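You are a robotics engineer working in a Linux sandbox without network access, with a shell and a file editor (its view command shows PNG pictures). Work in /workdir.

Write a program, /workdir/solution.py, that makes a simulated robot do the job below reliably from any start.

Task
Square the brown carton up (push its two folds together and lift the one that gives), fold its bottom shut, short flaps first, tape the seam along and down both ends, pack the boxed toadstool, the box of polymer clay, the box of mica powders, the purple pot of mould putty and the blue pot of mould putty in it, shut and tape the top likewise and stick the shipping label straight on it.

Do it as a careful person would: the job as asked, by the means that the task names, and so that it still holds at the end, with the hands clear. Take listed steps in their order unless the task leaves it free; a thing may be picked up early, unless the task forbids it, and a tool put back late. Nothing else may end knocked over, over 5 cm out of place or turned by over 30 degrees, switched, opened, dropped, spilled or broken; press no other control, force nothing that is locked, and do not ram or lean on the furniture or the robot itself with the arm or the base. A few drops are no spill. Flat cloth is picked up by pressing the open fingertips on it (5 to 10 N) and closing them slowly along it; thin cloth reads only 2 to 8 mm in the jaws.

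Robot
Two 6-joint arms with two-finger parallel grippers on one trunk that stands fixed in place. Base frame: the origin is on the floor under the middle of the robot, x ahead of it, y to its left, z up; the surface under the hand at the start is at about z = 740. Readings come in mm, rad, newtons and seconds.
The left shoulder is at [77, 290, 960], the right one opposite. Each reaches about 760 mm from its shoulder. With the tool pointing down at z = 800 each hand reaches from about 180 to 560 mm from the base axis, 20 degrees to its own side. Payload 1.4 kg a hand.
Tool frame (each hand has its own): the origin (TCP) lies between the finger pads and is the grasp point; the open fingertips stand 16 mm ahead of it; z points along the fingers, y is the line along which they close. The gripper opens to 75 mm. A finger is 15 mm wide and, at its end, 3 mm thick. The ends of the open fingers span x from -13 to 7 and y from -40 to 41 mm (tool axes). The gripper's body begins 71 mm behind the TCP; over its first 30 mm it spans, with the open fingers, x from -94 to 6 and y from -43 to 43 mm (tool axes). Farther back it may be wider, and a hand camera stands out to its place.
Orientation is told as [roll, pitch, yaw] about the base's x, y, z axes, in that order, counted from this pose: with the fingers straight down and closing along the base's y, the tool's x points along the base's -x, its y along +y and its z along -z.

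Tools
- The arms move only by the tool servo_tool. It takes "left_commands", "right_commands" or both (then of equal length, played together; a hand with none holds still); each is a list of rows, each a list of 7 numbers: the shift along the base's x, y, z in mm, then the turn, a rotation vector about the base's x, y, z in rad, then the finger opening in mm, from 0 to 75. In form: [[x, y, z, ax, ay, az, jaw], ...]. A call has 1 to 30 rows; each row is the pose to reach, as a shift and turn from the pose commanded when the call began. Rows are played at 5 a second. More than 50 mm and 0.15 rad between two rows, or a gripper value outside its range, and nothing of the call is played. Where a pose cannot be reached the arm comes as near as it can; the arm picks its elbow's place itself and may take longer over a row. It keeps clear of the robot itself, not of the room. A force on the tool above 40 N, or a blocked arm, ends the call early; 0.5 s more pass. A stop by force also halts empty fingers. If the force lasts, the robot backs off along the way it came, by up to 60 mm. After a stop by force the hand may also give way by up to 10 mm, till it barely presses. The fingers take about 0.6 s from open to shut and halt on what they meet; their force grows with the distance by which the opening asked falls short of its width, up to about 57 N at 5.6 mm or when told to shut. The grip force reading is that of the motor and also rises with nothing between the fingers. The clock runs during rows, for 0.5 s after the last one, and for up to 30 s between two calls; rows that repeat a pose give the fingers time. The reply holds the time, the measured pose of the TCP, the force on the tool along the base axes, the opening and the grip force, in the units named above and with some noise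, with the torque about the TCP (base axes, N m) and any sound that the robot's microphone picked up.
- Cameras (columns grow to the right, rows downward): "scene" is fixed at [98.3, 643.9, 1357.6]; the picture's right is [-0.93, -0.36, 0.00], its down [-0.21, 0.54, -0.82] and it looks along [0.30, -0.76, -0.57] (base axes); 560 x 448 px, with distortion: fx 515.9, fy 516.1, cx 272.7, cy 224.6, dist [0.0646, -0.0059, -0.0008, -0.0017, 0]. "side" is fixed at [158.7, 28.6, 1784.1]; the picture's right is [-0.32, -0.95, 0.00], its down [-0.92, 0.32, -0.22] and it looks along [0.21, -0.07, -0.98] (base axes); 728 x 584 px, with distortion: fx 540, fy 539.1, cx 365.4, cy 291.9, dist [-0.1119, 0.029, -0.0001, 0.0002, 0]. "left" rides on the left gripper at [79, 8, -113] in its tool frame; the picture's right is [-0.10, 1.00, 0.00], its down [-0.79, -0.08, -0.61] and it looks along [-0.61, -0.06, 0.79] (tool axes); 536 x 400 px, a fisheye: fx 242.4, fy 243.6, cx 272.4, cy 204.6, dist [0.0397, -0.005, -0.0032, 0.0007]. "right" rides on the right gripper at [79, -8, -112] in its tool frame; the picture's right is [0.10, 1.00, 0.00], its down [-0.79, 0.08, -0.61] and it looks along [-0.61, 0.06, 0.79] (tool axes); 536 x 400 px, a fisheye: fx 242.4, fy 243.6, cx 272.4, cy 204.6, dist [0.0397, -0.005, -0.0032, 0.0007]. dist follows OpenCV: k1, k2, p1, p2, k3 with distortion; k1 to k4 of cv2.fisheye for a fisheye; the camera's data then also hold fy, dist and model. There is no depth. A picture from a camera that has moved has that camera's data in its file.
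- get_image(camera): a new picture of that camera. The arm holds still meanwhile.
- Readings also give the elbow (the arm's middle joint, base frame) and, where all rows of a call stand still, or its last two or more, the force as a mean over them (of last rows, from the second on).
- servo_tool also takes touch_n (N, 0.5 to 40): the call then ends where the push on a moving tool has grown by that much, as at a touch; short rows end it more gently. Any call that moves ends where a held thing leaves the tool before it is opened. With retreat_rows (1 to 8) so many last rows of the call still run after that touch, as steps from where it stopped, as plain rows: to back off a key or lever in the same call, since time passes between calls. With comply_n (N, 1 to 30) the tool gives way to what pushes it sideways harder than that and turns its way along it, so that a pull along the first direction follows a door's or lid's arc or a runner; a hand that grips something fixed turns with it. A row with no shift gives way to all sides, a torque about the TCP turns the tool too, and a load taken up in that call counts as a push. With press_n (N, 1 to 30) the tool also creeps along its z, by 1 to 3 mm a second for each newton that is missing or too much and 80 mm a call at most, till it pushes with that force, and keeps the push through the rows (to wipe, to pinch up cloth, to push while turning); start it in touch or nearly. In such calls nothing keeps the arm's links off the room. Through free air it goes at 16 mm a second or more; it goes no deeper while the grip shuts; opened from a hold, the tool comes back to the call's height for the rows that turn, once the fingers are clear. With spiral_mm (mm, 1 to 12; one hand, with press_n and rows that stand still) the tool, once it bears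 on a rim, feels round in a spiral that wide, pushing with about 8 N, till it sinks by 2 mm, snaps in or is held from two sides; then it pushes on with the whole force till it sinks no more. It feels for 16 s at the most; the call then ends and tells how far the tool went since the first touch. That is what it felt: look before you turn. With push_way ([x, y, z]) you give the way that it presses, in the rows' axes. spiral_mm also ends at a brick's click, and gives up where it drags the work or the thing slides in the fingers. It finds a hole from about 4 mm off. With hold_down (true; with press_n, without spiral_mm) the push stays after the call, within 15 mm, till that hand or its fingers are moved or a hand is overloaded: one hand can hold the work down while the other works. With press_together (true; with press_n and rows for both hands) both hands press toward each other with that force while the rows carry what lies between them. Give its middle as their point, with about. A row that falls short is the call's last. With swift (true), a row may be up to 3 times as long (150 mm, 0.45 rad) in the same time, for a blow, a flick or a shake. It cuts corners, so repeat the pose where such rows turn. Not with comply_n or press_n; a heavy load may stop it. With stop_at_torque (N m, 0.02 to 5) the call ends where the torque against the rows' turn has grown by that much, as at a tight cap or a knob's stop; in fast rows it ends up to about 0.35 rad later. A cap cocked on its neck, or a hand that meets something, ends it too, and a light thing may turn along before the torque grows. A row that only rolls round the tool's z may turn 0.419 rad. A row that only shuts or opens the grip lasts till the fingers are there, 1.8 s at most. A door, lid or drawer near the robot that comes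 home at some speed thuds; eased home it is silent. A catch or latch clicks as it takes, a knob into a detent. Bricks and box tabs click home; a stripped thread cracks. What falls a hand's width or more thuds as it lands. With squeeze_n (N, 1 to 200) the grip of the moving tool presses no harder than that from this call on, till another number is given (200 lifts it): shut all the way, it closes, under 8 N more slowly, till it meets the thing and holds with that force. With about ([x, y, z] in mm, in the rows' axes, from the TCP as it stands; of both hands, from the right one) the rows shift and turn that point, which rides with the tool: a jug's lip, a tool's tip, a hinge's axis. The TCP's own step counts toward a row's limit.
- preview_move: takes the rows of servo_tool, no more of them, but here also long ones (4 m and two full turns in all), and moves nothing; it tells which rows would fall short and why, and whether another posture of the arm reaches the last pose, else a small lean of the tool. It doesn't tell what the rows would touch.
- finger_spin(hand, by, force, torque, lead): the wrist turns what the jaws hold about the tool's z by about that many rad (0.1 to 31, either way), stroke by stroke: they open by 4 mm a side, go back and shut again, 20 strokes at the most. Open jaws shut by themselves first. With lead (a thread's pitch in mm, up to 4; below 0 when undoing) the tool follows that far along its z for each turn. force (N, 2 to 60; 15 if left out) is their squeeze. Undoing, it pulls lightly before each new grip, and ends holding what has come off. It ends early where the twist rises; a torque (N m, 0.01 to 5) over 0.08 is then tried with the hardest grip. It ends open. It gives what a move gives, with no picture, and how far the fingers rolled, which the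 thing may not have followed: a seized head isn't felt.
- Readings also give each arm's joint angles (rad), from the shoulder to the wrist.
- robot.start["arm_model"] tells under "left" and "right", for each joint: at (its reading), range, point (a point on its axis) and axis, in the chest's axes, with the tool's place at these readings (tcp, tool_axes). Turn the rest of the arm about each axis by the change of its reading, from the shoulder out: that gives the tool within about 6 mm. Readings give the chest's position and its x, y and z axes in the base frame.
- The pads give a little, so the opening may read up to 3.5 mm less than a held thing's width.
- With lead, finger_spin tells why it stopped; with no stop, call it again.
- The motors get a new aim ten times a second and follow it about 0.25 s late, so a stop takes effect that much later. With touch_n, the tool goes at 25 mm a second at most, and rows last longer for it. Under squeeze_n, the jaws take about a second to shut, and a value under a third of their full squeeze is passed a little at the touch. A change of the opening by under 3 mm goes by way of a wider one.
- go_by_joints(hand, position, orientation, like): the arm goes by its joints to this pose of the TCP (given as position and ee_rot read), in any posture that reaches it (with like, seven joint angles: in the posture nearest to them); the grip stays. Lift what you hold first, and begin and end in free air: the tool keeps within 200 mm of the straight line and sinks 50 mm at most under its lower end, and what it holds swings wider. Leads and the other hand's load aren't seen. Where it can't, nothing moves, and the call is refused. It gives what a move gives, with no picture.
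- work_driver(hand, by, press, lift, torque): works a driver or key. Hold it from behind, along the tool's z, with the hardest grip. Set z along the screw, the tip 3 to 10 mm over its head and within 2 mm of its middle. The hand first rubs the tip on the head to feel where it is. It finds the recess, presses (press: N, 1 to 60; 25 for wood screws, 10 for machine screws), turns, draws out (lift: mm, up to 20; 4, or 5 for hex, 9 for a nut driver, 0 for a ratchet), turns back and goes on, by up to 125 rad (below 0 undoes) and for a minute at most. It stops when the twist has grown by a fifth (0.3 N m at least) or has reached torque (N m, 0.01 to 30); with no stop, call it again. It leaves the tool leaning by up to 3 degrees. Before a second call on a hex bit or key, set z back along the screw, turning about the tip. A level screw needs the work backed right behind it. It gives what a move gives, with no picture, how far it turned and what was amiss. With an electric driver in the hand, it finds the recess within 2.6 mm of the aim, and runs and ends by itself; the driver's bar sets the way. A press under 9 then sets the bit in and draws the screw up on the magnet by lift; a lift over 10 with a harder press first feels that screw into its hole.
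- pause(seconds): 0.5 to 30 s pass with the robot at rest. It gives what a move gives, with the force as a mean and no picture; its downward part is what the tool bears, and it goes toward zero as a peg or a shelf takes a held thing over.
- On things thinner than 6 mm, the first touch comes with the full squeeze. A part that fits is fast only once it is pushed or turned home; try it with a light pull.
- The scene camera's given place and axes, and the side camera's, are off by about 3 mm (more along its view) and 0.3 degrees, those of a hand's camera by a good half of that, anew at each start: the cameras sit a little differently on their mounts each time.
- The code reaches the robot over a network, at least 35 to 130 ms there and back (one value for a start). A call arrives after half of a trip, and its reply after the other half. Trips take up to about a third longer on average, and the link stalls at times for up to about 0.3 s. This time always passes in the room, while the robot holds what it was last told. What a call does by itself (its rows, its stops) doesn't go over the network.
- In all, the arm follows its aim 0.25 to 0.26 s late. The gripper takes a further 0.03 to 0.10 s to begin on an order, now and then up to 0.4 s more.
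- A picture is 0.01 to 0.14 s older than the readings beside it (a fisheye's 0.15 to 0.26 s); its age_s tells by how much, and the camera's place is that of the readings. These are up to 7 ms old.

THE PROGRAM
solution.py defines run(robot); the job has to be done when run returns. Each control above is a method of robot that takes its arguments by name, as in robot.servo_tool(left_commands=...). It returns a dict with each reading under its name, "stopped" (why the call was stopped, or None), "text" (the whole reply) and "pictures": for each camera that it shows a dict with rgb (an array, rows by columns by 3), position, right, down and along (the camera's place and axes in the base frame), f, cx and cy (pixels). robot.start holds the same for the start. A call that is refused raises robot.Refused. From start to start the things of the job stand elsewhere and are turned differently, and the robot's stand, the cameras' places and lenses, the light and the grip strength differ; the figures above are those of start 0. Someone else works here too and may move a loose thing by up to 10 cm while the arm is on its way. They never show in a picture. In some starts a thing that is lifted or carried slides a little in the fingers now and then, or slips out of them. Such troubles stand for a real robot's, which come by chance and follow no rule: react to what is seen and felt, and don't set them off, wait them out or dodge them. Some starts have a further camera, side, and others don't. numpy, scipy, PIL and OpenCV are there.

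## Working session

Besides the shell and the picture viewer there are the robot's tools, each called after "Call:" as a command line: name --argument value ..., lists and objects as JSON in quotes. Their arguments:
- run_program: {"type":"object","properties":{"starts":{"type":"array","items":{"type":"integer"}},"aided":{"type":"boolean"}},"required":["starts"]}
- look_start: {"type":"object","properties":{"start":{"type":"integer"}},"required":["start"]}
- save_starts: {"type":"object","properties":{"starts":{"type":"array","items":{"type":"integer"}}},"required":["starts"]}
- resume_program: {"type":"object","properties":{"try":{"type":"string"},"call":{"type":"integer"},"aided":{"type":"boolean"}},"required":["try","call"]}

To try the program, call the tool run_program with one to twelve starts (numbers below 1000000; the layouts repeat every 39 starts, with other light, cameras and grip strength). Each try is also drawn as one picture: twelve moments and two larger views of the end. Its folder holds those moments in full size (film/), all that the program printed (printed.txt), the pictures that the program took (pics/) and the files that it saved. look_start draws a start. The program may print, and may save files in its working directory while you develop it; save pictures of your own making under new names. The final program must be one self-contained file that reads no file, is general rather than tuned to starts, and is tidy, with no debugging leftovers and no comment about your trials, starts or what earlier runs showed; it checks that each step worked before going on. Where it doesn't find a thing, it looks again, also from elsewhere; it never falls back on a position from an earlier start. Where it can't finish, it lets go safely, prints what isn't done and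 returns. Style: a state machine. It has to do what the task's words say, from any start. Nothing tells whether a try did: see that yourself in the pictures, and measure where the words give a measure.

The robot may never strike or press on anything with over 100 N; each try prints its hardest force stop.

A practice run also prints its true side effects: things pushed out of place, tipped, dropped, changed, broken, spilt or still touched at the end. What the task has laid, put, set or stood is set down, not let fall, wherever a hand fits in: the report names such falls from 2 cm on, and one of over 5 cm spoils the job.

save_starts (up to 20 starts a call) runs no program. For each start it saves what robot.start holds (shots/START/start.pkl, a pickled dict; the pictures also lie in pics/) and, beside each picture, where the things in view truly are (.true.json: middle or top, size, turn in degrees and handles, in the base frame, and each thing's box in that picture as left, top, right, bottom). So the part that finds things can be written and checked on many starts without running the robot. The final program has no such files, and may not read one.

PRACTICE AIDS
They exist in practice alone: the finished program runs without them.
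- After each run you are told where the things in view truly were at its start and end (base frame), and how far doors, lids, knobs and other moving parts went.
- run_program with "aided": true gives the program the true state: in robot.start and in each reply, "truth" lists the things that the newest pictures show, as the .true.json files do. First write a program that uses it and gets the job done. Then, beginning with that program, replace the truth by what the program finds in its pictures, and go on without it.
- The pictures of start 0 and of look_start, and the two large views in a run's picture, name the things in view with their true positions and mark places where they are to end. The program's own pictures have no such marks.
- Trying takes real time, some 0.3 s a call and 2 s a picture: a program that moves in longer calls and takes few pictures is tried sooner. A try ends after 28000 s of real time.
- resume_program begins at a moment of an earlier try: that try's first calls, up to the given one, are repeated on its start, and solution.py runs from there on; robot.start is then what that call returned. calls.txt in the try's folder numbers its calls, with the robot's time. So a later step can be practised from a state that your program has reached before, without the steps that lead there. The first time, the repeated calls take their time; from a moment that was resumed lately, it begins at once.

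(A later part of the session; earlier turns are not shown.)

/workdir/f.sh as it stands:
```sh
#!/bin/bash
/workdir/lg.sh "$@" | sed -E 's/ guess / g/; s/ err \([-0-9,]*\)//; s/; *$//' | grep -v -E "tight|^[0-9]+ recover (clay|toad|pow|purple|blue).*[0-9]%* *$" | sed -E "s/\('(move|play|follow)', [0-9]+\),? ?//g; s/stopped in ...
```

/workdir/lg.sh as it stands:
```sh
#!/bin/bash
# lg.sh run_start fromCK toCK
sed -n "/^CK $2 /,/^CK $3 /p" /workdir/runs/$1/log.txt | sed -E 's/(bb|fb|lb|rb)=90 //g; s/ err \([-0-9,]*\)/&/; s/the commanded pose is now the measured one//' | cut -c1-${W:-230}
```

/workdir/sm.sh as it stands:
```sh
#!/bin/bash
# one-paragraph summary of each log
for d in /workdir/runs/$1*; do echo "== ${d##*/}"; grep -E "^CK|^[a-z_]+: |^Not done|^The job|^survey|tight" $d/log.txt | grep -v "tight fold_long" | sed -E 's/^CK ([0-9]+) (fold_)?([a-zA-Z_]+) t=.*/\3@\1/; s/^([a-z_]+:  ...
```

```bash
cd /workdir && W=170 ./f.sh 087_start20 511 600 | head -40; echo; W=170 ./f.sh 087_start28 808 940 | head -40; echo; W=250 ./f.sh 087_start31 815 870 | head -14
```

```text
CK 511 tape t=849
59 confirm gun (483,-468,35) g(-4,0,0,0) 139/172/0% 
60 see_load gun (687,-89,0) g(0,-1,0,0) err - 100/135/0% 
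  in hand [-0.8  1.3  0.3] [-0.3 -0.1  0.4]
61 roll-121,0,-2 lw=88 (472,-111,866|157,90) l(3,-2,0)w35 r(5,-1,4)w22 rip
62 roll-58,0,12 lw=88 (472,-111,866|157,90) l(2,-3,1)w35 r(-1,1,-1)w22 riprip
63 roll98,-1,11 lw=88 (472,-110,866|157,90) l(0,1,-3)w0 r(-2,-1,0)w22 ripriprip
64 roll115,0,0 lw=88 (472,-111,866|157,90) l(0,1,-3)w0 r(-7,3,-10)w22 
65 roll124,0,-13 lw=88 (472,-111,866|157,90) l(-1,1,-3)w0 r(-4,3,-6)w22 
66 roll113,-6,-65 lw=88 (472,-111,866|157,90) l(-1,1,-3)w0 r(2,-8,-3)w22 rip
tape: stopped in row 10 (right hand): the held thing left the tool
TROUBLE [('tape', 1914), ('lay_gun', 1849), ('lay', 1795), ('go', 1368), ] snap+
67 trouble lw=88 (472,-111,866|157,90) l(0,0,0)w0 r(0,0,0)w0 
CK 557 recover t=940
68 find carton r90(499,-43,158)c88[90,90,90,90] g(-1,2,-2,1,0,0,0,0) 238/293/0% 
69 recover gun - g- err NONE 7/136/55% 
70 find gun (578,-569,58) g(-24,121,71,0) err NONE 3/258/66% 
71 find gun (578,-569,58) g(-24,121,71,0) 3/258/66% 219/244/0% 
72 find gun (578,-569,58) g(-6,-1,0,0) 211/247/0% 
74 find clay (549,263,147) g(3,-2,0,0) 75/97/6% 
79 find blue (380,277,0) g(1,1,-1,0) err NONE 71/124/2% 
80 find blue (380,277,0) g(1,1,-1,0) 71/124/2% 71/124/2% 44/88/16% 
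CK 614 park_gun t=1029
  park 1.21 (573,-570,419) (551,-486,40)
81 confirm gun (578,-569,58) g(-5,-1,0,0) 123/157/0% 
82 put  (472,-111,866|157,90) l(-1,-2,0)w75 r(-1,-1,6)w22 
83 confirm gun (554,-489,40) g(-2,2,-1,0) 135/178/0% 
84 find carton r90(499,-43,158)c88[90,90,90,90] g(1,0,-2,1,0,0,0,0) 216/251/0% 
CK 642 turn_over t=1072
85 confirm carton r90(504,-36,156)c88[90,90,90,90] g(-4,-7,1,2,0,0,0,0) 97/139/0% 
86 find carton - g- err NONE 128/339/1% 
87 find carton r180(522,-15,139)c88[0,0,0,1] g(-52,-55,-1,2,0,0,0,-1) 129/339/1% 131/341/1% 280/329/0% 
88 find carton r180(522,-15,139)c88[0,0,0,1] g(1,1,0,0,0,0,-2,-1) 244/314/2% 
CK 674 stand_up t=1143
89 confirm carton r180(522,-15,139)c88[0,0,0,1] g(3,-1,-1,0,0,0,-2,-1) 211/265/0% 
90 carried ft=-9 lw=88 (522,-7,793|138,90) l(0,2,-3)w2 r(-1,-1,-2)w74 
91 find carton r270(471,-69,139)c88[0,0,-9,1] g(-1,-1,-1,0,0,0,7,-1) 231/360/0% 
CK 696 flare_flaps t=1185
92 confirm carton r270(471,-69,139)c88[0,0,-9,1] g(0,-1,-1,-1,0,-2,-1,-1) 171/305/0% 
93 confirm carton r270(468,-72,135)c88[0,0,-10,-6] g(3,1,3,-1,0,-2,-4,-8) 151/308/0% 

CK 808 tape t=1213
117 confirm gun (376,-442,20) g(-1,1,0,0) 167/198/0% 
118 see_load gun - g- err NONE 46/96/9% 
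tape: the tape gun has slipped
TROUBLE [('tape', 1892)] 
119 trouble bt=90 ft=90 lt=90 lw=88 rt=90 (487,-50,792|129,90) l(1,1,3)w34 r(0,0,0)w22 
CK 828 recover t=1246
120 put bt=53 ft=53 lt=88 lw=88 rt=88 (487,-50,792|129,90) l(2,-1,0)w75 r(0,0,1)w22 
121 find carton r270(428,-95,129)c88[88,88,53,53] g(-1,1,0,-2,2,2,37,37) 210/271/0% 
122 recover gun (380,-441,20) g(-5,-1,0,0) 149/168/0% 
123 find carton r270(428,-95,129)c88[88,88,53,53] g(-1,0,0,-2,-4,-8,-3,1) 218/269/0% 
CK 860 press_long_flaps t=1288
124 confirm carton r270(428,-95,129)c88[88,88,53,53] g(-1,0,0,-2,-4,6,-3,1) 99/109/0% 
125 pressed bt=90 ft=90 lt=90 lw=88 rt=90 (487,-50,792|129,90) l(2,2,2)w34 r(-3,1,-1)w75 
126 confirm carton r270(428,-95,129)c88[90,90,90,90] g(-1,0,0,-2,0,0,0,0) 79/88/0% 
CK 873 tape t=1305
127 confirm gun (380,-441,20) g(-1,1,0,0) 168/198/0% 
128 see_load gun - g- err NONE 48/96/10% 
tape: the tape gun has slipped
TROUBLE [('tape', 1892)] 
129 trouble bt=90 ft=90 lt=90 lw=88 rt=90 (487,-50,792|129,90) l(2,2,4)w34 r(-1,0,0)w22 
CK 893 recover t=1339
130 put bt=53 ft=53 lt=88 lw=88 rt=88 (487,-50,792|129,90) l(0,0,1)w75 r(1,0,2)w22 
131 find carton r270(428,-95,129)c88[88,88,53,53] g(0,2,0,-2,2,2,37,37) 216/263/0% 
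132 recover gun (385,-441,20) g(-6,1,0,0) 144/166/0% 
133 find carton r270(428,-95,129)c88[88,88,53,53] g(-1,0,-1,-2,-2,4,-3,1) 218/269/0% 
CK 925 press_long_flaps t=1380
134 confirm carton r270(428,-95,129)c88[88,88,53,53] g(0,0,-1,-1,-2,4,-3,1) 90/102/0% 
135 pressed bt=90 ft=90 lt=90 lw=88 rt=90 (488,-49,792|129,90) l(-3,-2,2)w33 r(-1,2,0)w75 
136 confirm carton r270(429,-94,129)c88[90,90,90,90] g(-1,-1,-1,-1,0,0,0,0) 75/86/0% 
CK 938 tape t=1396
137 confirm gun (385,-441,20) g(-1,1,0,0) 158/191/0% 
138 see_load gun (572,-233,0) g(1,1,0,2) err - 49/97/9% 
  in hand [-1.4 -1.6 -2.3] [0.1 0.2 0. ]
139 roll-119,2,-4 bt=90 ft=90 lt=90 lw=88 rt=90 (488,-49,792|129,90) l(-5,-3,4)w34 r(4,0,1)w22 ripsnapriprip
140 roll-57,0,12 bt=90 ft=90 lt=90 lw=88 rt=90 (488,-49,792|129,90) l(-5,-3,3)w34 r(-1,2,0)w22 riprip
141 roll98,1,12 bt=90 ft=90 lt=90 lw=88 rt=90 (488,-49,792|129,90) l(-1,0,0)w0 r(0,2,1)w22 ripriprip
142 roll116,0,1 bt=90 ft=90 lt=90 lw=88 rt=90 (488,-49,792|129,90) l(-1,0,0)w0 r(-6,6,-8)w22 
143 roll128,2,-11 bt=90 ft=90 lt=90 lw=88 rt=90 (488,-49,792|129,90) l(-1,0,0)w0 r(-3,8,-3)w22 
144 roll115,-3,-62 bt=90 ft=90 lt=90 lw=88 rt=90 (488,-49,792|129,90) l(-1,1,0)w0 r(-1,-4,-1)w22 ripsnaprip

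CK 815 take_label t=1278
122 find printer (574,-430,0) g(-1,0,0,0) 395/408/0% 
  label 0.83 -20 25 1
123 confirm printer (574,-430,0) g(0,-1,0,0) 269/292/0% 
take_label: stopped in row 8 (right hand): the force on the tool passed its limit at 40 N (the readings are from after the stop)
TROUBLE [('take_label', 2092), ] stopped in r the force on the tool passed its limit at 40 N (the readings are from after the stop)
124 trouble bt=90 ft=90 lt=90 lw=88 rt=90 (421,-118,792|125,90) l(0,0,0)w75 r(0,0,0)w0 
CK 838 recover t=1316
125 find carton r270(359,-159,125)c88[90,90,90,90] g(0,-1,0,-1,0,0,0,0) 243/278/0% 
126 recover gun (405,-547,9) g(0,1,0,0) 105/146/0% 
127 find carton r270(359,-159,125)c88[90,90,90,90] g(0,0,0,-1,0,0,0,0) 242/278/0% 
CK 861 take_label t=1339
128 find printer (576,-433,-1) g(-2,2,2,0) 353/410/0% 
  label 0.92 -20 25 1
```

View /workdir/runs/087_start23/film.png

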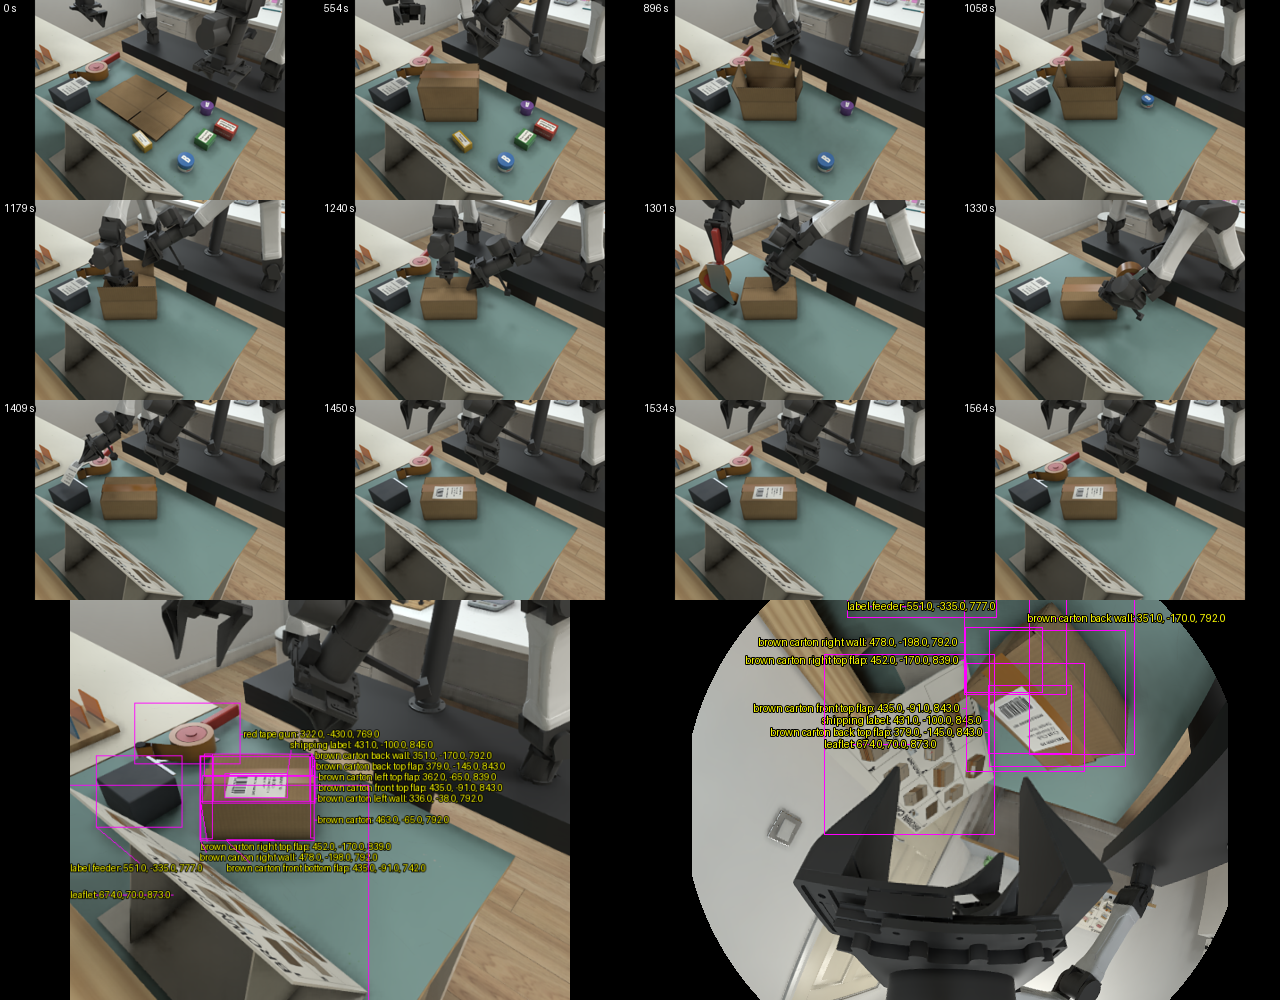

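```bash
cd /workdir && cat runs/087_start23/printed.txt | cut -c1-600 | head -40; grep -h -E "^[0-9]+ roll" runs/087_start*/log.txt | awk '{t=($3 ~ /^bt/)?"top":"bot"; split($2,a,","); gsub("roll","",a[1]); k=(a[1]<-100)?"1up":(a[1]<0)?"2edge":(a[3]<-40)?"6down":(a[1]<105)?"3along":"45"; s=($NF ~ /snap/)?"snap":"-"; print t,k,s}' | sort | uniq -c
```

```text
     23 bot 2edge -
      1 bot 3along -
     32 bot 45 -
     11 bot 6down -
     11 top 2edge -
     11 top 2edge snap
     33 top 45 -
     11 top 6down snap
```

```bash
cd /workdir && ls runs/087_start23/pics | grep png | tail -32 | tr '\n' ' '; cat dev/c.py dev/m.py
```

```text
913_right.png 914_side.png 916_right.png 917_scene.png 922_scene.png 923_right.png 924_left.png 925_side.png 927_right.png 928_scene.png 934_right.png 935_scene.png 941_scene.png 942_right.png 943_left.png 944_side.png 946_scene.png 947_right.png 948_left.png 949_side.png 966_scene.png 972_scene.png 973_right.png 974_left.png 975_side.png 978_scene.png 979_right.png 980_side.png 986_right.png 990_scene.png 991_right.png 992_side.png import sys
import os; os.path.exists(sys.argv[1]) and os.remove(sys.argv[1])
from PIL import Image,ImageDraw
# usage: c.py out cols scale l,t,r,b files...
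out=sys.argv[1]; cols=int(sys.argv[2]); sc=float(sys.argv[3]); box=tuple(map(int,sys.argv[4].split(','))); fs=sys.argv[5:]
ims=[Image.open(f).convert('RGB').crop(box) for f in fs]
w=int(max(i.width for i in ims)*sc); h=int(max(i.height for i in ims)*sc)
W=Image.new('RGB',(w*cols,h*((len(ims)+cols-1)//cols)))
for k,(i,f) in enumerate(zip(ims,fs)):
    i=i.resize((int(i.width*sc),int(i.height*sc)),Image.LANCZOS); ImageDraw.Draw(i).text((3,3),f.split('/')[-1],fill=(255,255,0))
    W.paste(i,((k%cols)*w,(k//cols)*h))
W.save(out)
import sys,glob
import os; os.path.exists(sys.argv[1]) and os.remove(sys.argv[1])
from PIL import Image,ImageDraw
# usage: m.py out cols scale files...
out=sys.argv[1]; cols=int(sys.argv[2]); sc=float(sys.argv[3]); fs=sys.argv[4:]
ims=[Image.open(f).convert('RGB') for f in fs]
w=int(max(i.width for i in ims)*sc); h=int(max(i.height for i in ims)*sc)
W=Image.new('RGB',(w*cols,h*((len(ims)+cols-1)//cols)))
for k,(i,f) in enumerate(zip(ims,fs)):
    i=i.resize((int(i.width*sc),int(i.height*sc)),Image.LANCZOS); ImageDraw.Draw(i).text((3,3),f.split('/')[-1],fill=(255,255,0))
    W.paste(i,((k%cols)*w,(k//cols)*h))
W.save(out)
```

```bash
cd /workdir && P=runs/087_start23/pics; python3 dev/c.py /tmp/a.png 2 3 150,10,400,200 $P/973_right.png $P/974_left.png $(ls runs/087_start22/pics/*_right.png | sort -t/ -k4 -n | tail -4 | head -1) $(ls runs/087_start22/pics/*_left.png | sort -t/ -k4 -n | tail -1)
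```

```text
(no output)
```

View /tmp/a.png

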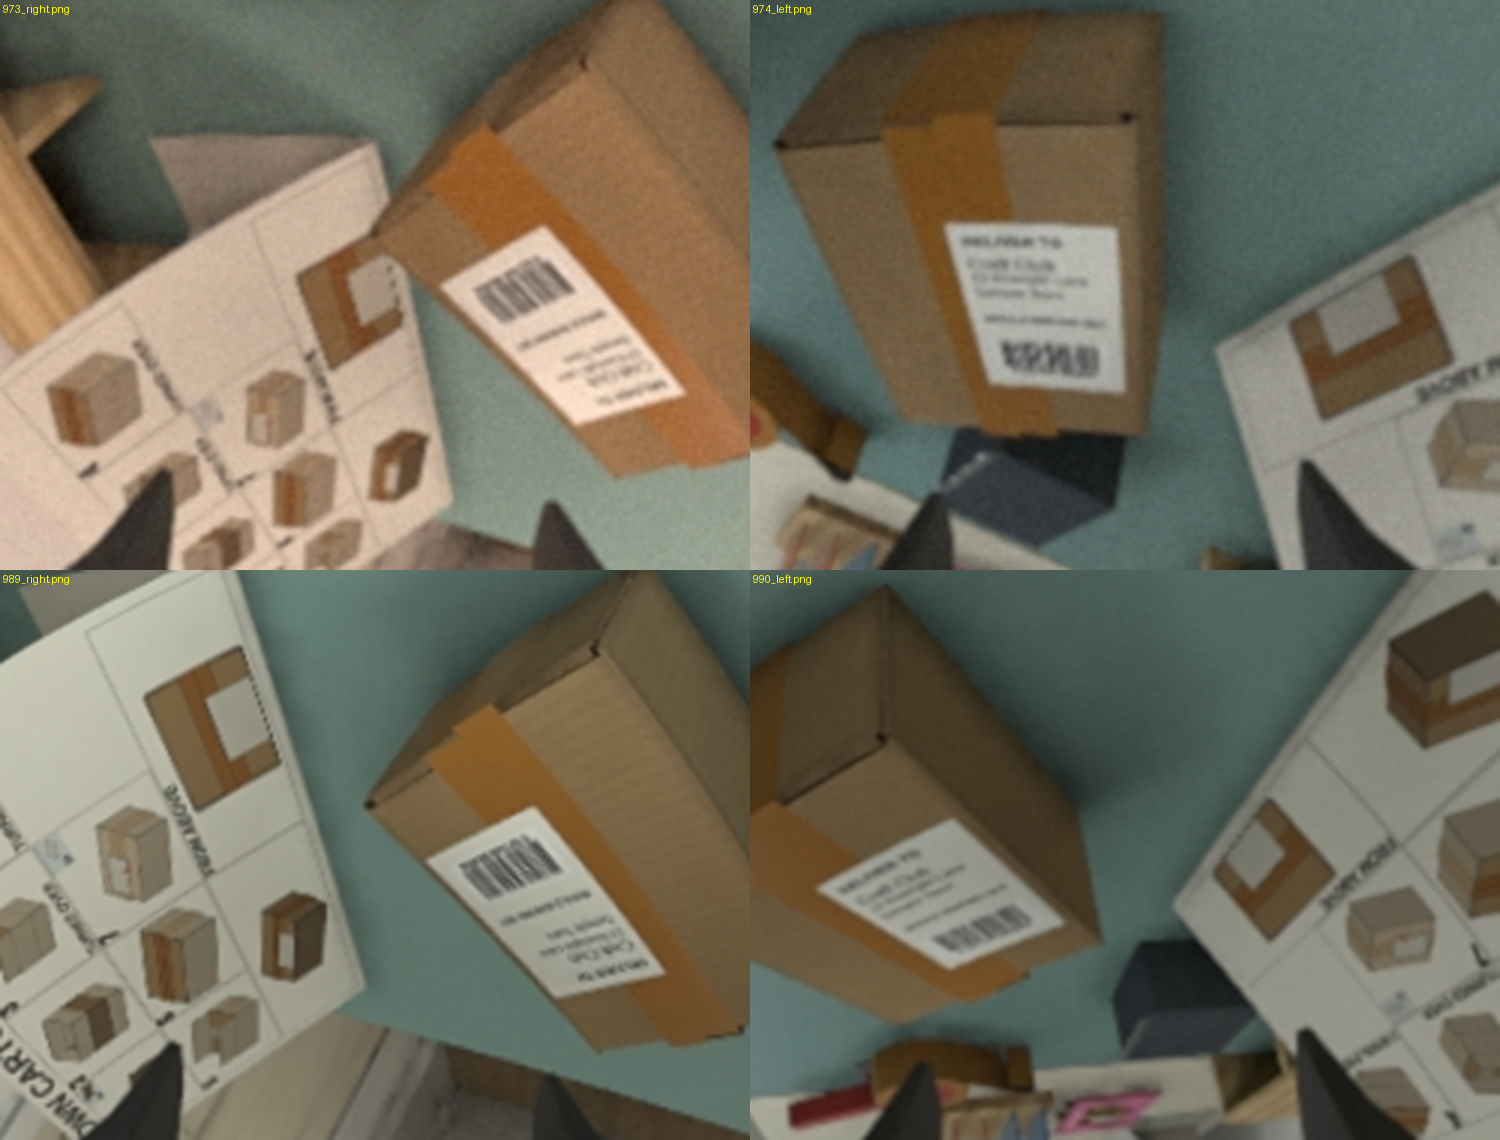

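```bash
cd /workdir && P=runs/087_start23/pics; ls $P | grep -E "_(left|right).png" | sort -n | awk -F_ '$1>325 && $1<480' | tr '\n' ' '
```

```text
358_right.png 366_right.png 367_left.png 371_right.png 372_left.png 385_right.png 386_left.png 392_right.png 393_left.png 404_right.png 405_left.png 414_right.png 415_left.png 426_right.png 427_left.png 433_right.png 434_left.png 442_right.png 443_left.png 455_right.png 456_left.png 465_right.png 466_left.png 476_right.png 477_left.png 
```

```bash
cd /workdir && P=runs/087_start23/pics; python3 dev/c.py /tmp/a.png 2 2.5 130,0,430,230 $P/392_right.png $P/393_left.png $P/455_right.png $P/456_left.png
```

```text
(no output)
```

View /tmp/a.png

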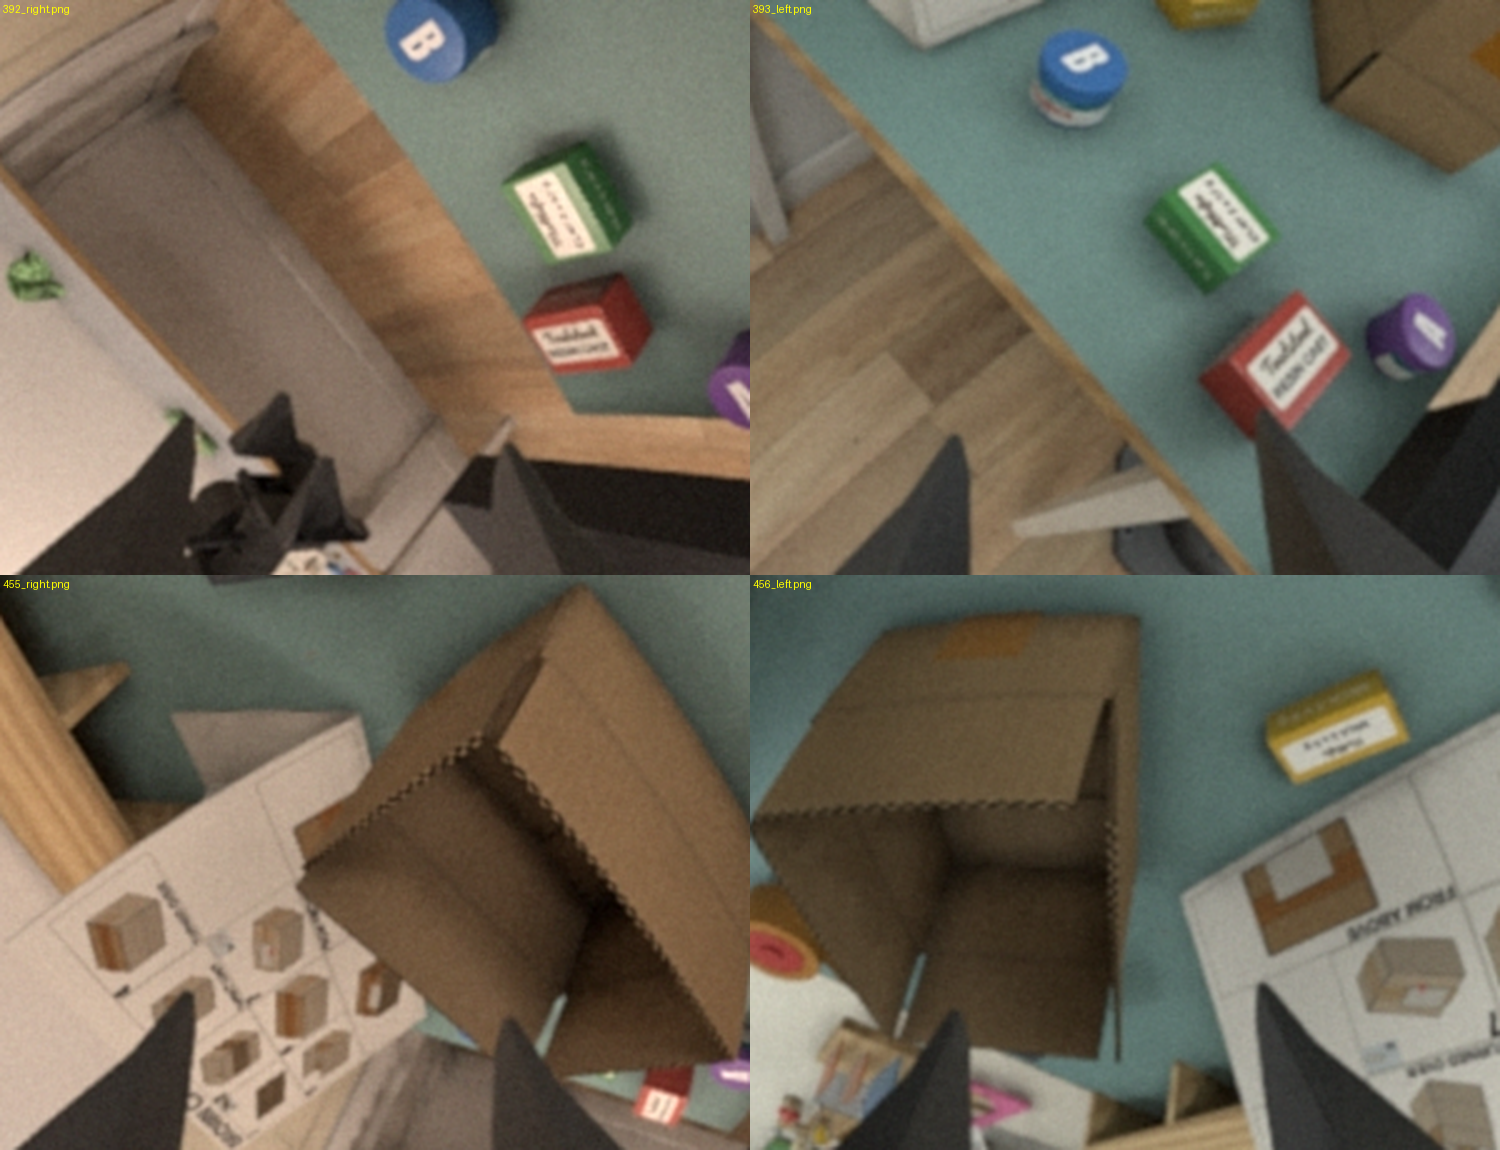

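```bash
cd /workdir && sed -n 2092p runs/087_start31/solution.py; sed -n 824,838p runs/087_start31/calls.txt | tr '\n' ';'; grep -n -A22 "^class Printer" src/30_things.py; grep -n -A16 "^class Label" src/30_things.py; grep -n -A22 "^def locate" src/40_eyes.py; grep -E "^12[2-9] |^13[0-2] " runs/087_start31/log.txt | cut -c1-200; ls runs/087_start31/pics | grep png | sort -n | awk -F_ '$1>840 && $1<875' | tr '\n' ' '
```

```text
        self.rig.move({arm: [(p,), ()] + jaws(0) + [(p + 90 * Z,)]}, speed=35)
824 1293.5 s servo_tool;825 1295.7 s servo_tool;826 1298.3 s servo_tool;827 1302.9 s servo_tool;828 1308.2 s servo_tool;829 1309.3 s pause;830 1309.3 s get_image;831 1309.4 s get_image;832 1309.5 s get_image;833 1312.5 s servo_tool;834 1313.6 s pause;835 1314.3 s go_by_joints;836 1315.4 s pause;837 1316.1 s go_by_joints;838 1316.2 s get_image;89:class Printer(Thing):
90-    """The label printer, from the middle of the label on it; the label's free end points against the heading."""
91-    PARTS = [(Block, DARK, (30.6, 0, 36), (108, 118, 72), LEVEL), (Block, WHITE, (0, 0, 75), (115.5, 76.8, 0.5), LEVEL)]
92-    name = "label printer"
93-
94-    def blocks(self):
95-        return self.solids([(Block, DARK, (26, 0, 37), (118, 120, 74), LEVEL)])
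96-
97-
98-class Label(Thing):
99-    PARTS = [(Block, WHITE, (0, 0, 0), (115.5, 76.8, 0.5), LEVEL)]
100-    name, mass, balance = "label", 0.0, 0 * Z
101-    balls = np.array([(x, y, -10, 25) for x in (0, 40) for y in (-20, 20)], float)
102-
103-
104-@dataclass(eq=False)
105-class Carton(Thing):
106-    """The opened carton, with the angle between its walls and how far the four flaps at its upper end are folded in.
107-    Its axes point toward its left end, toward its bottom, and across."""
108-    corner: float = 90.0
109-    left: float = 0.0
110-    right: float = 0.0
111-    far: float = 0.0
98:class Label(Thing):
99-    PARTS = [(Block, WHITE, (0, 0, 0), (115.5, 76.8, 0.5), LEVEL)]
100-    name, mass, balance = "label", 0.0, 0 * Z
101-    balls = np.array([(x, y, -10, 25) for x in (0, 40) for y in (-20, 20)], float)
102-
103-
104-@dataclass(eq=False)
105-class Carton(Thing):
106-    """The opened carton, with the angle between its walls and how far the four flaps at its upper end are folded in.
107-    Its axes point toward its left end, toward its bottom, and across."""
108-    corner: float = 90.0
109-    left: float = 0.0
110-    right: float = 0.0
111-    far: float = 0.0
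112-    near: float = 0.0
113-    name = "carton"
114-
281:def locate(guesses, views, scenery=(), share=0.5, **spreads):
282-    """Of some guesses at a thing the one that the pictures bear out best, laid on them.
283-
284-    None if they show less than that share of the edges of each."""
285-    best, least = None, 0
286-    for guess in guesses:
287-        thing = guess
288-        if isinstance(thing, Carton):
289-            for reaches in ((20, 12), (6, 4)):
290-                thing = with_flaps_as_seen(fit([thing], views, scenery, reaches, corner=8)[0][0], views, guess)
291-            (thing,), support = fit([thing], views, scenery, (3, 2), corner=8)
292-        else:
293-            (thing,), support = fit([thing], views, scenery, **spreads)
294-        found, due = support.sum(0)
295-        inner = np.concatenate([0.8 * solid.edges()[0] + 0.2 * solid.centre for solid in thing.looks()])
296-        seen = np.array([view.colours_at(inner) for view in views])
297-        score = found - max(10, share * due) - 2 * due * (seen == TEAL).sum() / max((seen != UNSEEN).sum(), 1)
298-        SUPPORT.append('%d/%d/%d%%' % (found, due, 100 * (seen == TEAL).sum() / max((seen != UNSEEN).sum(), 1)))  # DEBUG
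299-        if score > least:
300-            best, least = thing, score
301-    return best
302-
303-
122 find printer (574,-430,0) guess (-1,0,0,0) err (0,-1,0,0) 395/408/0% 
123 confirm printer (574,-430,0) guess (0,-1,0,0) err (0,0,0,0) 269/292/0% 
124 trouble bt=90 ft=90 lt=90 lw=88 rt=90 (421,-118,792|125,90) l(0,0,0)w75 r(0,0,0)w0 
125 find carton r270(359,-159,125)c88[90,90,90,90] guess (0,-1,0,-1,0,0,0,0) err (0,0,0,-1,0,0,0,0) 243/278/0% 
126 recover gun (405,-547,9) guess (0,1,0,0) err (-1,2,1,0) 105/146/0% 
127 find carton r270(359,-159,125)c88[90,90,90,90] guess (0,0,0,-1,0,0,0,0) err (0,-1,0,-1,0,0,0,0) 242/278/0% 
128 find printer (576,-433,-1) guess (-2,2,2,0) err (0,0,1,0) 353/410/0% 
129 confirm printer (576,-433,-1) guess (0,0,1,0) err (-1,1,2,0) 239/283/0% 
130 peeled bt=90 ft=90 lt=90 lw=88 rt=90 (421,-118,792|125,90) l(1,2,-3)w75 r(0,0,1)w0 
131 see_load label (377,-130,-1) guess (-2,2,2,4) err - 166/172/2% 
132 laid bt=90 ft=90 lt=90 lw=88 rb=90 rt=90 (421,-118,792|125,90) l(0,1,-2)w75 r(2,1,11)w0 
841_scene.png 842_right.png 843_left.png 844_side.png 849_scene.png 850_right.png 851_left.png 852_side.png 859_scene.png 860_right.png 861_side.png 867_scene.png 
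```

```bash
cd /workdir; ./sm.sh 087_start20 | cut -c1-900; grep -A3 "place_carton" runs/087_start20/log.txt | grep -E "^CK|find" | cut -c1-110 | head -14; cat dev/g1.py | head -30; cat dev/dry.py | head -70
```

```text
== 087_start20
survey (413,-117,98) (-4,-3,1,0) 0.73 (-2,-2,-1,0) (-2,0,-1,0) (3,-1,0,0) (3,0,0,0) (3,-2,0,0) (3,0,-1,0) (2,1,-1,0) park_gun@77 square@101 stand_up@133 short@153 place_carton@183 place_carton@202 place_carton@220 short@241 place_carton@273 place_carton@293 short@311 short@345 tight fold_short_flap 1663 right -0.04 long@386 press@425 tape@439 [[tape: the tape does not take]] recover@461 tape@511 [[tape: stopped in row 10 (right hand): the held thing left the tool; the commanded pose is now the measured one]] recover@557 park_gun@614 turn_over@642 stand_up@674 flare@696 pack@723 pack@758 pack@796 pack@826 pack@859 pack@897 pack@928 short@960 short@991 long@1021 press@1057 tape@1070 take_label@1127 lay_label@1147 smooth_label@1171 return_gun@1202 finish@1219 None@1220 The job is done. 

CK 183 place_carton t=277
18 find carton r90(490,-53,153)c64[1,-1,-8,0] guess (-20,-17,-15,8,1,-1,2,0) err (0,2,-1,2,1,-1,0,0) 226/269/0
CK 202 place_carton t=313
20 find carton r90(501,-43,162)c65[1,-1,-8,0] guess (-31,-27,-24,1,1,-1,0,0) err (1,0,-2,1,-1,-1,0,0) 250/289/
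CK 220 place_carton t=346
22 find carton r90(473,-68,141)c67[1,-1,-8,0] guess (-3,-2,-3,0,-1,-1,0,0) err (-1,1,-1,2,1,-1,0,0) 264/316/0%
CK 241 fold_short_flap t=390
CK 273 place_carton t=434
27 find carton r90(487,-56,152)c65[-1,-1,-11,-1] guess (-17,-14,-14,8,1,-1,-1,-1) err (0,1,-1,2,1,-1,1,-1) 256
CK 293 place_carton t=472
29 find carton r90(495,-44,160)c62[-1,-1,-11,-1] guess (-25,-26,-22,4,1,-1,1,-1) err (1,1,-1,2,-1,-1,-1,-1) 25
CK 311 fold_short_flap t=508
import os; os.environ['OMP_NUM_THREADS']=os.environ['OPENBLAS_NUM_THREADS']='1'
import sys; sys.path.insert(0,'/workdir')
import solution as S
from solution import *
S.DRY=True
def ck(f): return unpack_state(open(f,'rb').read())[0]
def name(a,i):
    hb=a.hand_balls(a.width); return hb[i].round().tolist() if i<len(hb) else 'limb%d'%(i-len(hb))
if __name__=='__main__':
  for f in sys.argv[1:]:
    j=ck(f); print(f,show(j.carton))
    for which in ('true','aim'):
        (c1,r1),(c2,r2)=[a.balls(a.true_angles() if which=='true' else a.aim) for a in j.rig.arms]
        d=norm(c1[:,None]-c2)-r1[:,None]-r2
        for k in np.argsort(d.ravel())[:3]:
            i,k=np.unravel_index(k,d.shape); print('  ',which,'%.0f'%d[i,k],name(j.left,i),name(j.right,k),c2[k])
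        g=gaps(c2,r2,TRUNK[:3]); print('   trunk',g.min(),name(j.right,g.argmin()),'slack',j.right.slack(j.right.aim), np.degrees(j.right.true_angles()-j.right.aim), np.degrees(j.right.aim))
import os; os.environ['OMP_NUM_THREADS']=os.environ['OPENBLAS_NUM_THREADS']='1'
import sys,pickle,numpy as np,time,base64
sys.path.insert(0,'/workdir'); import solution as S
class Fake:
    class Refused(Exception): pass
    def __init__(s):
        s.start=pickle.load(open(f'/workdir/shots/1/start.pkl','rb')); s.r=dict(s.start); s.r['text']='heard: rip'
        s.ch={}; s.cmd={}; s.q={}
        for d in S.unpack_state(base64.b64decode(S.STATE),None)[0].rig.arms: s.ch[d.side]=d.nominal; s.cmd[d.side]=d.sent; s.r[d.side+"_joint angles"]=np.insert(d.q,2,0)
    def servo_tool(s,**k):
        for a in s.ch:
            if a+'_commands' in k:
                p,R=s.cmd[a]; arm=getattr(S.JOB[0],a)
                for row in k[a+'_commands']:
                    s.cmd[a]=(p+row[:3],S.rot(row[3:6])@R)
                s.q[a]=arm.aim-arm.offset-arm.FLEX*sum(arm.torques(arm.aim,arm.push))
                s.r[a+'_joint angles']=np.insert(s.q[a],2,0); s.r[a+'_grip_width']=row[6]; s.r[a+'_position']=s.cmd[a][0]
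                s.r[a+'_ee_rot']=S.Rotation.from_matrix(s.cmd[a][1]@S.DOWN).as_euler('xyz'); n=len(k[a+'_commands'])
        s.r['time']+=n/5+.5
        return dict(s.r)
    def pause(s,seconds): s.r['time']+=seconds; return dict(s.r)
    def get_image(s,camera):
        j=S.JOB[0]; c=j.eyes.cameras[camera]; v=S.View.__new__(S.View); v.p,R=c.place(c.arm and c.arm.true_angles(),0*c.error)
        things=[j.table,j.carton,*j.things(),*j.packed]+[j.label]*bool(j.label) if j.slots else s.world
        for a in j.rig.arms:
            if a.load.thing:
                p,M=a.pose(); M=M@a.load.axes.T; x,y,z=p-M@a.load.point; things.append(S.replace(a.load.thing,x=x,y=y,level=z,heading=0,posture=M))
        col=v.cast(c.grid.reshape(-1,3)@R.T,[b for t in things for b in t.looks()])[0].reshape(c.grid.shape[:2])
        pal=np.array([np.exp([S.TINTS.get(k,[(0,0)])[0][0],0,S.TINTS.get(k,[(0,0)])[0][1]])*{S.WHITE:200,S.DARK:40,S.UNSEEN:60}.get(k,105)-8 for k in range(11)])
        return dict(pictures={camera:dict(rgb=S.cv2.resize(np.uint8(pal[col]),c.shape))})
    def preview_move(s,**k): return dict(s.r)
    def go_by_joints(s,**k): return dict(s.r)
files=[os.path.abspath(f) for f in sys.argv[1:]]; os.makedirs('/tmp/dry',exist_ok=True); os.chdir('/tmp/dry'); S.DRY=True; S.check_grip=lambda *a:0
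for ck in files:
    print('==',ck[9:]); S.STATE=base64.b64encode(open(ck,'rb').read()); f=Fake()
    if os.environ.get('RENDER'):
        S.RENDER=True; st=S.unpack_state(open(ck,'rb').read(),S.Counted(f,0,{})); j=st[0]
        if os.environ['RENDER']=='2':
            f.world=[j.table,j.carton,*j.things()]; S.STATE=base64.b64encode(S.pack_state((S.Job(j.rig.robot),'survey',0,{},0)))
    t=time.time(); S.run(f); print('time %d cpu %d'%(f.r['time'],time.time()-t))
```

```bash
cd /workdir && sed -n 104,215p src/30_things.py; cat dev/sub.py; cat all.sh
```

```text
@dataclass(eq=False)
class Carton(Thing):
    """The opened carton, with the angle between its walls and how far the four flaps at its upper end are folded in.
    Its axes point toward its left end, toward its bottom, and across."""
    corner: float = 90.0
    left: float = 0.0
    right: float = 0.0
    far: float = 0.0
    near: float = 0.0
    name = "carton"

    @property
    def middle(self):
        below = 127 if self.roll < ON_ITS_BACK else 52.5
        return vec(self.x, self.y, TABLE + (75 * sin(self.corner) + 3.5) * abs(cos(self.roll)) + below * abs(sin(self.roll)))

    @property
    def up(self):
        """The direction toward the end that is worked on."""
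        return self.axes[:, 1] * (1 if self.roll < ON_ITS_BACK else -1)

    @property
    def across(self):
        """The direction of the short walls."""
        return self.axes @ vec(-cos(self.corner), 0, sin(self.corner)) * (1 if self.roll < ON_ITS_BACK else -1)

    def frame(self):
        """The middle of the upper end, the direction toward the left end, and that toward the far side."""
        t = self.axes[:, 0]
        return self.middle + 50.5 * Z, t, np.cross(t, Z)

    def side(self, k):
        """A wall's middle, its outward normal and its width."""
        t, bottom, _ = self.axes.T
        offset, along, width = (107 * t, self.across, 154) if k in (LEFT, RIGHT) else (77 * self.across, t, 214)
        offset = offset if k in (LEFT, FAR) else -offset
        out = np.cross(along, bottom)
        return self.middle + offset, out * np.sign(out @ offset), width

    def on_flap(self, k, angle, radius, gap=0.0):
        """A point on the middle line of an upper flap at that angle, and the flap's outward normal."""
        (middle, out, _), up = self.side(k), self.up
        normal = out * cos(angle) + up * sin(angle)
        hinge = middle + (47 if k in (LEFT, RIGHT) else 50.5) * up
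        return hinge + radius * (up * cos(angle) - out * sin(angle)) + gap * normal, normal

    def walls(self):
        up, ends = self.up, (-127 if self.roll < ON_ITS_BACK else -50.5, 50.5)
        return [Block(BROWN, middle + np.mean(ends) * up, (4, np.ptp(ends), width),
                      np.column_stack([out, up, np.cross(out, up)])) for middle, out, width in map(self.side, SIDES)]

    def body(self):
        return self.walls() + [Block(BROWN, self.middle, (170, 101, 120), self.axes)]

    def flap(self, k, angle=None):
        middle, normal = self.on_flap(k, getattr(self, k) if angle is None else angle, 38)
        _, out, width = self.side(k)
        along = np.cross(self.up, out)
        return Block(BROWN, middle, (4, width - 6, 76), np.column_stack([normal, along, np.cross(normal, along)]))

    def looks(self):
        return self.walls() + [self.flap(k) for k in SIDES]

    def blocks(self):
        return self.looks() + self.body()[4:]

    def bulk(self):
        low, high = -127 if self.roll < ON_ITS_BACK else -50.5, 50.5 + 76 * cos(max(self.far, self.near))
        return [Block(BROWN, self.middle + (low + high) / 2 * self.up + s * self.across,
                      (217, high - low, 53 * sin(self.corner)), self.axes) for s in (-52, 0, 52)]

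    def postures(self):
        if self.roll == LYING:
            poses = [Flat(self.x, self.y, self.heading), *[replace(self, corner=a) for a in (25, 50, 78)]]
        elif self.roll == BOTTOM_UP:
            poses = [self, Carton(self.x, self.y, self.heading, corner=self.corner)]
        else:
            poses = [replace(self, roll=UPRIGHT), replace(self, roll=ON_ITS_BACK)]
        return [(pose, range(-90, 90, 6)) for pose in poses]

    def with_flap(self, k, angle):
        return replace(self, **{k: angle})

    def flattened(self):
        x, y, _ = self.at((75 * cos(self.corner) - 75) * X)
        return Flat(x, y, self.heading)

    def shut(self):
        return replace(self, **dict.fromkeys(SIDES, 90))

    def sheared(self, corner, held):
        """What it becomes when the angle between its walls changes while one wall stays."""
        x, y, _ = self.middle + self.side(held)[0] - replace(self, corner=corner).side(held)[0]
        return replace(self, x=x, y=y, corner=corner)

    def on_the_way(self, goal, count):
        return [replace(self, **{name: getattr(self, name) * (1 - s) + getattr(goal, name) * s
                                 for name in ("x", "y", "heading", "roll")}) for s in np.linspace(0, 1, count)]


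class Flat(Thing):
    """The carton as it lies flat."""
    PARTS = [(Block, BROWN, (along, 0, height), size, turn(Y, slope))
             for along, height, slope, width, length in ((75, 2.4, 0, 210, 252.4), (-75, 11.2, 0, 210, 252.4),
                                                         (105, 8.6, 2, 150, 245.2), (-105, 5.1, 2, 150, 245.2))
             for size in ((width, 101, 3.5), (width - 8, length, 3.5))]
    name, corner = "carton", 0

    def blocks(self):
        return self.solids([(Block, BROWN, (0, 0, 6), (362, 253, 12), LEVEL)])

    def postures(self):
def sub(f,a,b,n=1):
    import glob
    f=glob.glob('/workdir/src/%s*.py'%f)[0] if f.isdigit() else '/workdir/'+f
    s=open(f).read(); assert s.count(a)>=1,('missing',a); assert n==0 or s.count(a)==n,('count',s.count(a),a); open(f,'w').write(s.replace(a,b))
def method(f,name,text):
    import glob,re
    f=glob.glob('/workdir/src/%s*.py'%f)[0]; s=open(f).read()
    m=list(re.finditer(r'^( *)def %s\(.*?(?=^\1(?:def |@|# ---|class )|^\S|\Z)'%name,s,re.S|re.M)); assert len(m)==1,(name,len(m)); m=m[0]
    old=m.group(0); open(f,'w').write(s[:m.start()]+(text.strip('\n')+old[len(old.rstrip('\n')):] if text else '')+s[m.end():])
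#!/bin/bash
# dry run on synthetic layouts (env A, B: globs)
cd /workdir; ./mk.sh >/dev/null; python3 dev/syn.py >/dev/null 2>&1; python3 dev/dry.py syn/${A:-0?}.pkl > /tmp/d0.txt 2>&1 & python3 dev/dry.py syn/${B:-1?}.pkl > /tmp/d1.txt 2>&1; wait
cat /tmp/d0.txt /tmp/d1.txt | grep -v -E "^CK|box|pot of|park|in hand|The job|^time" | tr -s ' ' | tr '\n' ';' | sed -E 's/== syn\//\n/g; s/.pkl//g; s/tight //g; s/fold_long_flaps/long/g; s/ 1[0-9]{3}| 2[0-9]{3}//g' | cut -c1-200
```

```bash
cd /workdir && W=330 ./lg.sh 087_start20 101 202 | cut -c1-330; W=330 ./lg.sh 087_start20 241 273;  W=330 ./lg.sh 087_start20 311 345; grep -h -B1 -m1 "fold_short_flap t=" runs/087_start*/log.txt | grep find | cut -c1-60
```

```text
CK 101 square t=154
4 confirm carton (413,-117,98) guess (0,-1,0,0) err (-1,0,0,0) 186/201/0% 
5 push  (406,-26,742|98,0) l(-5,4,0)w1 r(-4,8,-1)w10 
6 up lw=51 (406,-27,742|97,0) l(-5,4,0)w0 r(-2,1,1)w10 
7 up lw=80 (406,-28,743|97,1) l(-5,4,0)w1 r(0,1,1)w10 
8 shifted lw=113 (416,-81,747|96,3) l(-1,2,-4)w2 r(0,-1,0)w10 
9 over lw=135 (415,-72,742|96,0) l(0,0,-1)w1 r(0,-5,0)w10 
10 find carton r0(413,-76,97)c87[0,0,0,0] guess (-2,-25,2,-3,0,0,0,0) err (-1,3,0,0,0,0,-2,0) 194/236/0% 
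CK 133 stand_up t=207
11 confirm carton r0(413,-76,97)c87[0,0,0,0] guess (-1,3,0,0,0,0,-2,0) err (-1,3,0,0,0,0,-2,0) 198/257/0% 
12 carried bb=-9 lw=83 (412,-114,868|138,90) l(-2,1,-3)w2 r(-1,-1,-2)w75 
13 find carton r90(468,-69,139)c83[0,0,-8,0] guess (2,-1,-1,4,0,0,6,0) err (1,0,-1,2,0,-2,0,0) 246/300/0% 
CK 153 fold_short_flap t=238
14 confirm carton r90(468,-69,139)c83[0,0,-8,0] guess (1,0,-1,2,0,-2,0,0) err (1,0,-1,1,0,-2,0,0) 246/285/0% 
15 bent bb=-16 lw=70 rb=-3 (397,-149,867|157,90) l(17,-4,36)w0 r(-3,0,-4)w3 -7:-8/59/0.0+6:5/60/0.9+21:27/67/2.7+35:46/73/3.9+49:56/65/2.8+64:71/58/2.5+78:86/54/2.5+92:95/54/2.5+107:96/55/2.5+121:96/57/3.3+136:96/57/5.4
16 find carton r90(447,-95,157)c71[1,-1,-8,0] guess (22,26,-19,18,75,-1,0,0) err (0,0,-2,2,1,-1,2,0) 254/303/0% 
CK 183 place_carton t=277
17 confirm carton r90(447,-95,157)c71[1,-1,-8,0] guess (0,0,-2,2,1,-1,2,0) err (0,0,-1,1,1,1,0,0) 186/231/0% 
18 find carton r90(490,-53,153)c64[1,-1,-8,0] guess (-20,-17,-15,8,1,-1,2,0) err (0,2,-1,2,1,-1,0,0) 226/269/0% 
CK 202 place_carton t=313
CK 241 fold_short_flap t=390
23 confirm carton r90(473,-68,141)c67[1,-1,-8,0] guess (-1,1,-1,2,1,-1,0,0) err (-1,1,-1,1,1,-1,0,0) 247/304/0% 
24 bent bb=-28 fb=-3 lb=11 lw=60 (404,-167,866|167,90) l(1,-13,41)w0 r(2,-5,-4)w3 -5:-7/59/0.0+8:7/59/0.8+22:27/68/2.7+36:42/67/3.9+50:49/64/3.3+65:58/59/3.4+79:70/52/3.9+JAM+93:78/53/4.4+JAM+107:79/55/5.5+121:85/55/7.7+136:90/52/8.5
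25 find carton r90(451,-92,158)c71[-1,-1,-11,-1] guess (21,25,-18,18,77,-1,3,1) err (0,0,-1,2,1,-1,-1,-1) 268/315/0% 
CK 273 place_carton t=434
CK 311 fold_short_flap t=508
30 confirm carton r90(495,-44,160)c62[-1,-1,-11,-1] guess (1,1,-1,2,-1,-1,-1,-1) err (1,0,-1,2,-1,-1,-1,1) 251/286/0% 
31 bent bb=-11 lb=146 lw=88 rb=-3 (467,-114,866|158,88) l(0,9,-4)w0 r(0,-5,-3)w3 -9:-9/60/0.0+5:5/62/0.9+19:21/68/2.8+34:34/67/4.2+48:47/60/4.0+63:60/59/4.0+77:74/58/4.1+92:91/56/4.3+106:110/53/4.3+121:129/51/4.2+136:147/51/3.8
32 find carton r90(495,-41,159)c88[77,-1,-11,-1] guess (1,-2,0,1,-1,-1,-1,-1) err (1,1,-1,1,1,-1,1,-1) 295/360/0% 
CK 345 fold_short_flap t=558
13 find carton r90(468,-69,139)c83[0,0,-8,0] guess (2,-1,-1,
13 find carton r90(427,-102,133)c82[0,0,-7,0] guess (3,2,0,6
13 find carton r90(437,-159,130)c74[0,0,-8,0] guess (3,-1,0,
13 find carton r90(410,-106,131)c82[0,0,-8,0] guess (0,-4,-1
13 find carton r90(428,-102,133)c82[0,0,-6,0] guess (2,2,0,6
13 find carton r90(424,-187,127)c74[0,0,-8,0] guess (6,-3,0,
13 find carton r90(475,-136,134)c74[1,0,-7,0] guess (5,-4,0,
13 find carton r90(417,-186,127)c81[0,0,-7,0] guess (3,-4,-1
13 find carton r90(428,-99,133)c82[0,0,-7,0] guess (2,-1,0,4
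13 find carton r90(425,-115,132)c84[0,0,-7,0] guess (5,5,0,5
13 find carton r90(373,-161,124)c73[0,0,-8,0] guess (-3,1,0,
```

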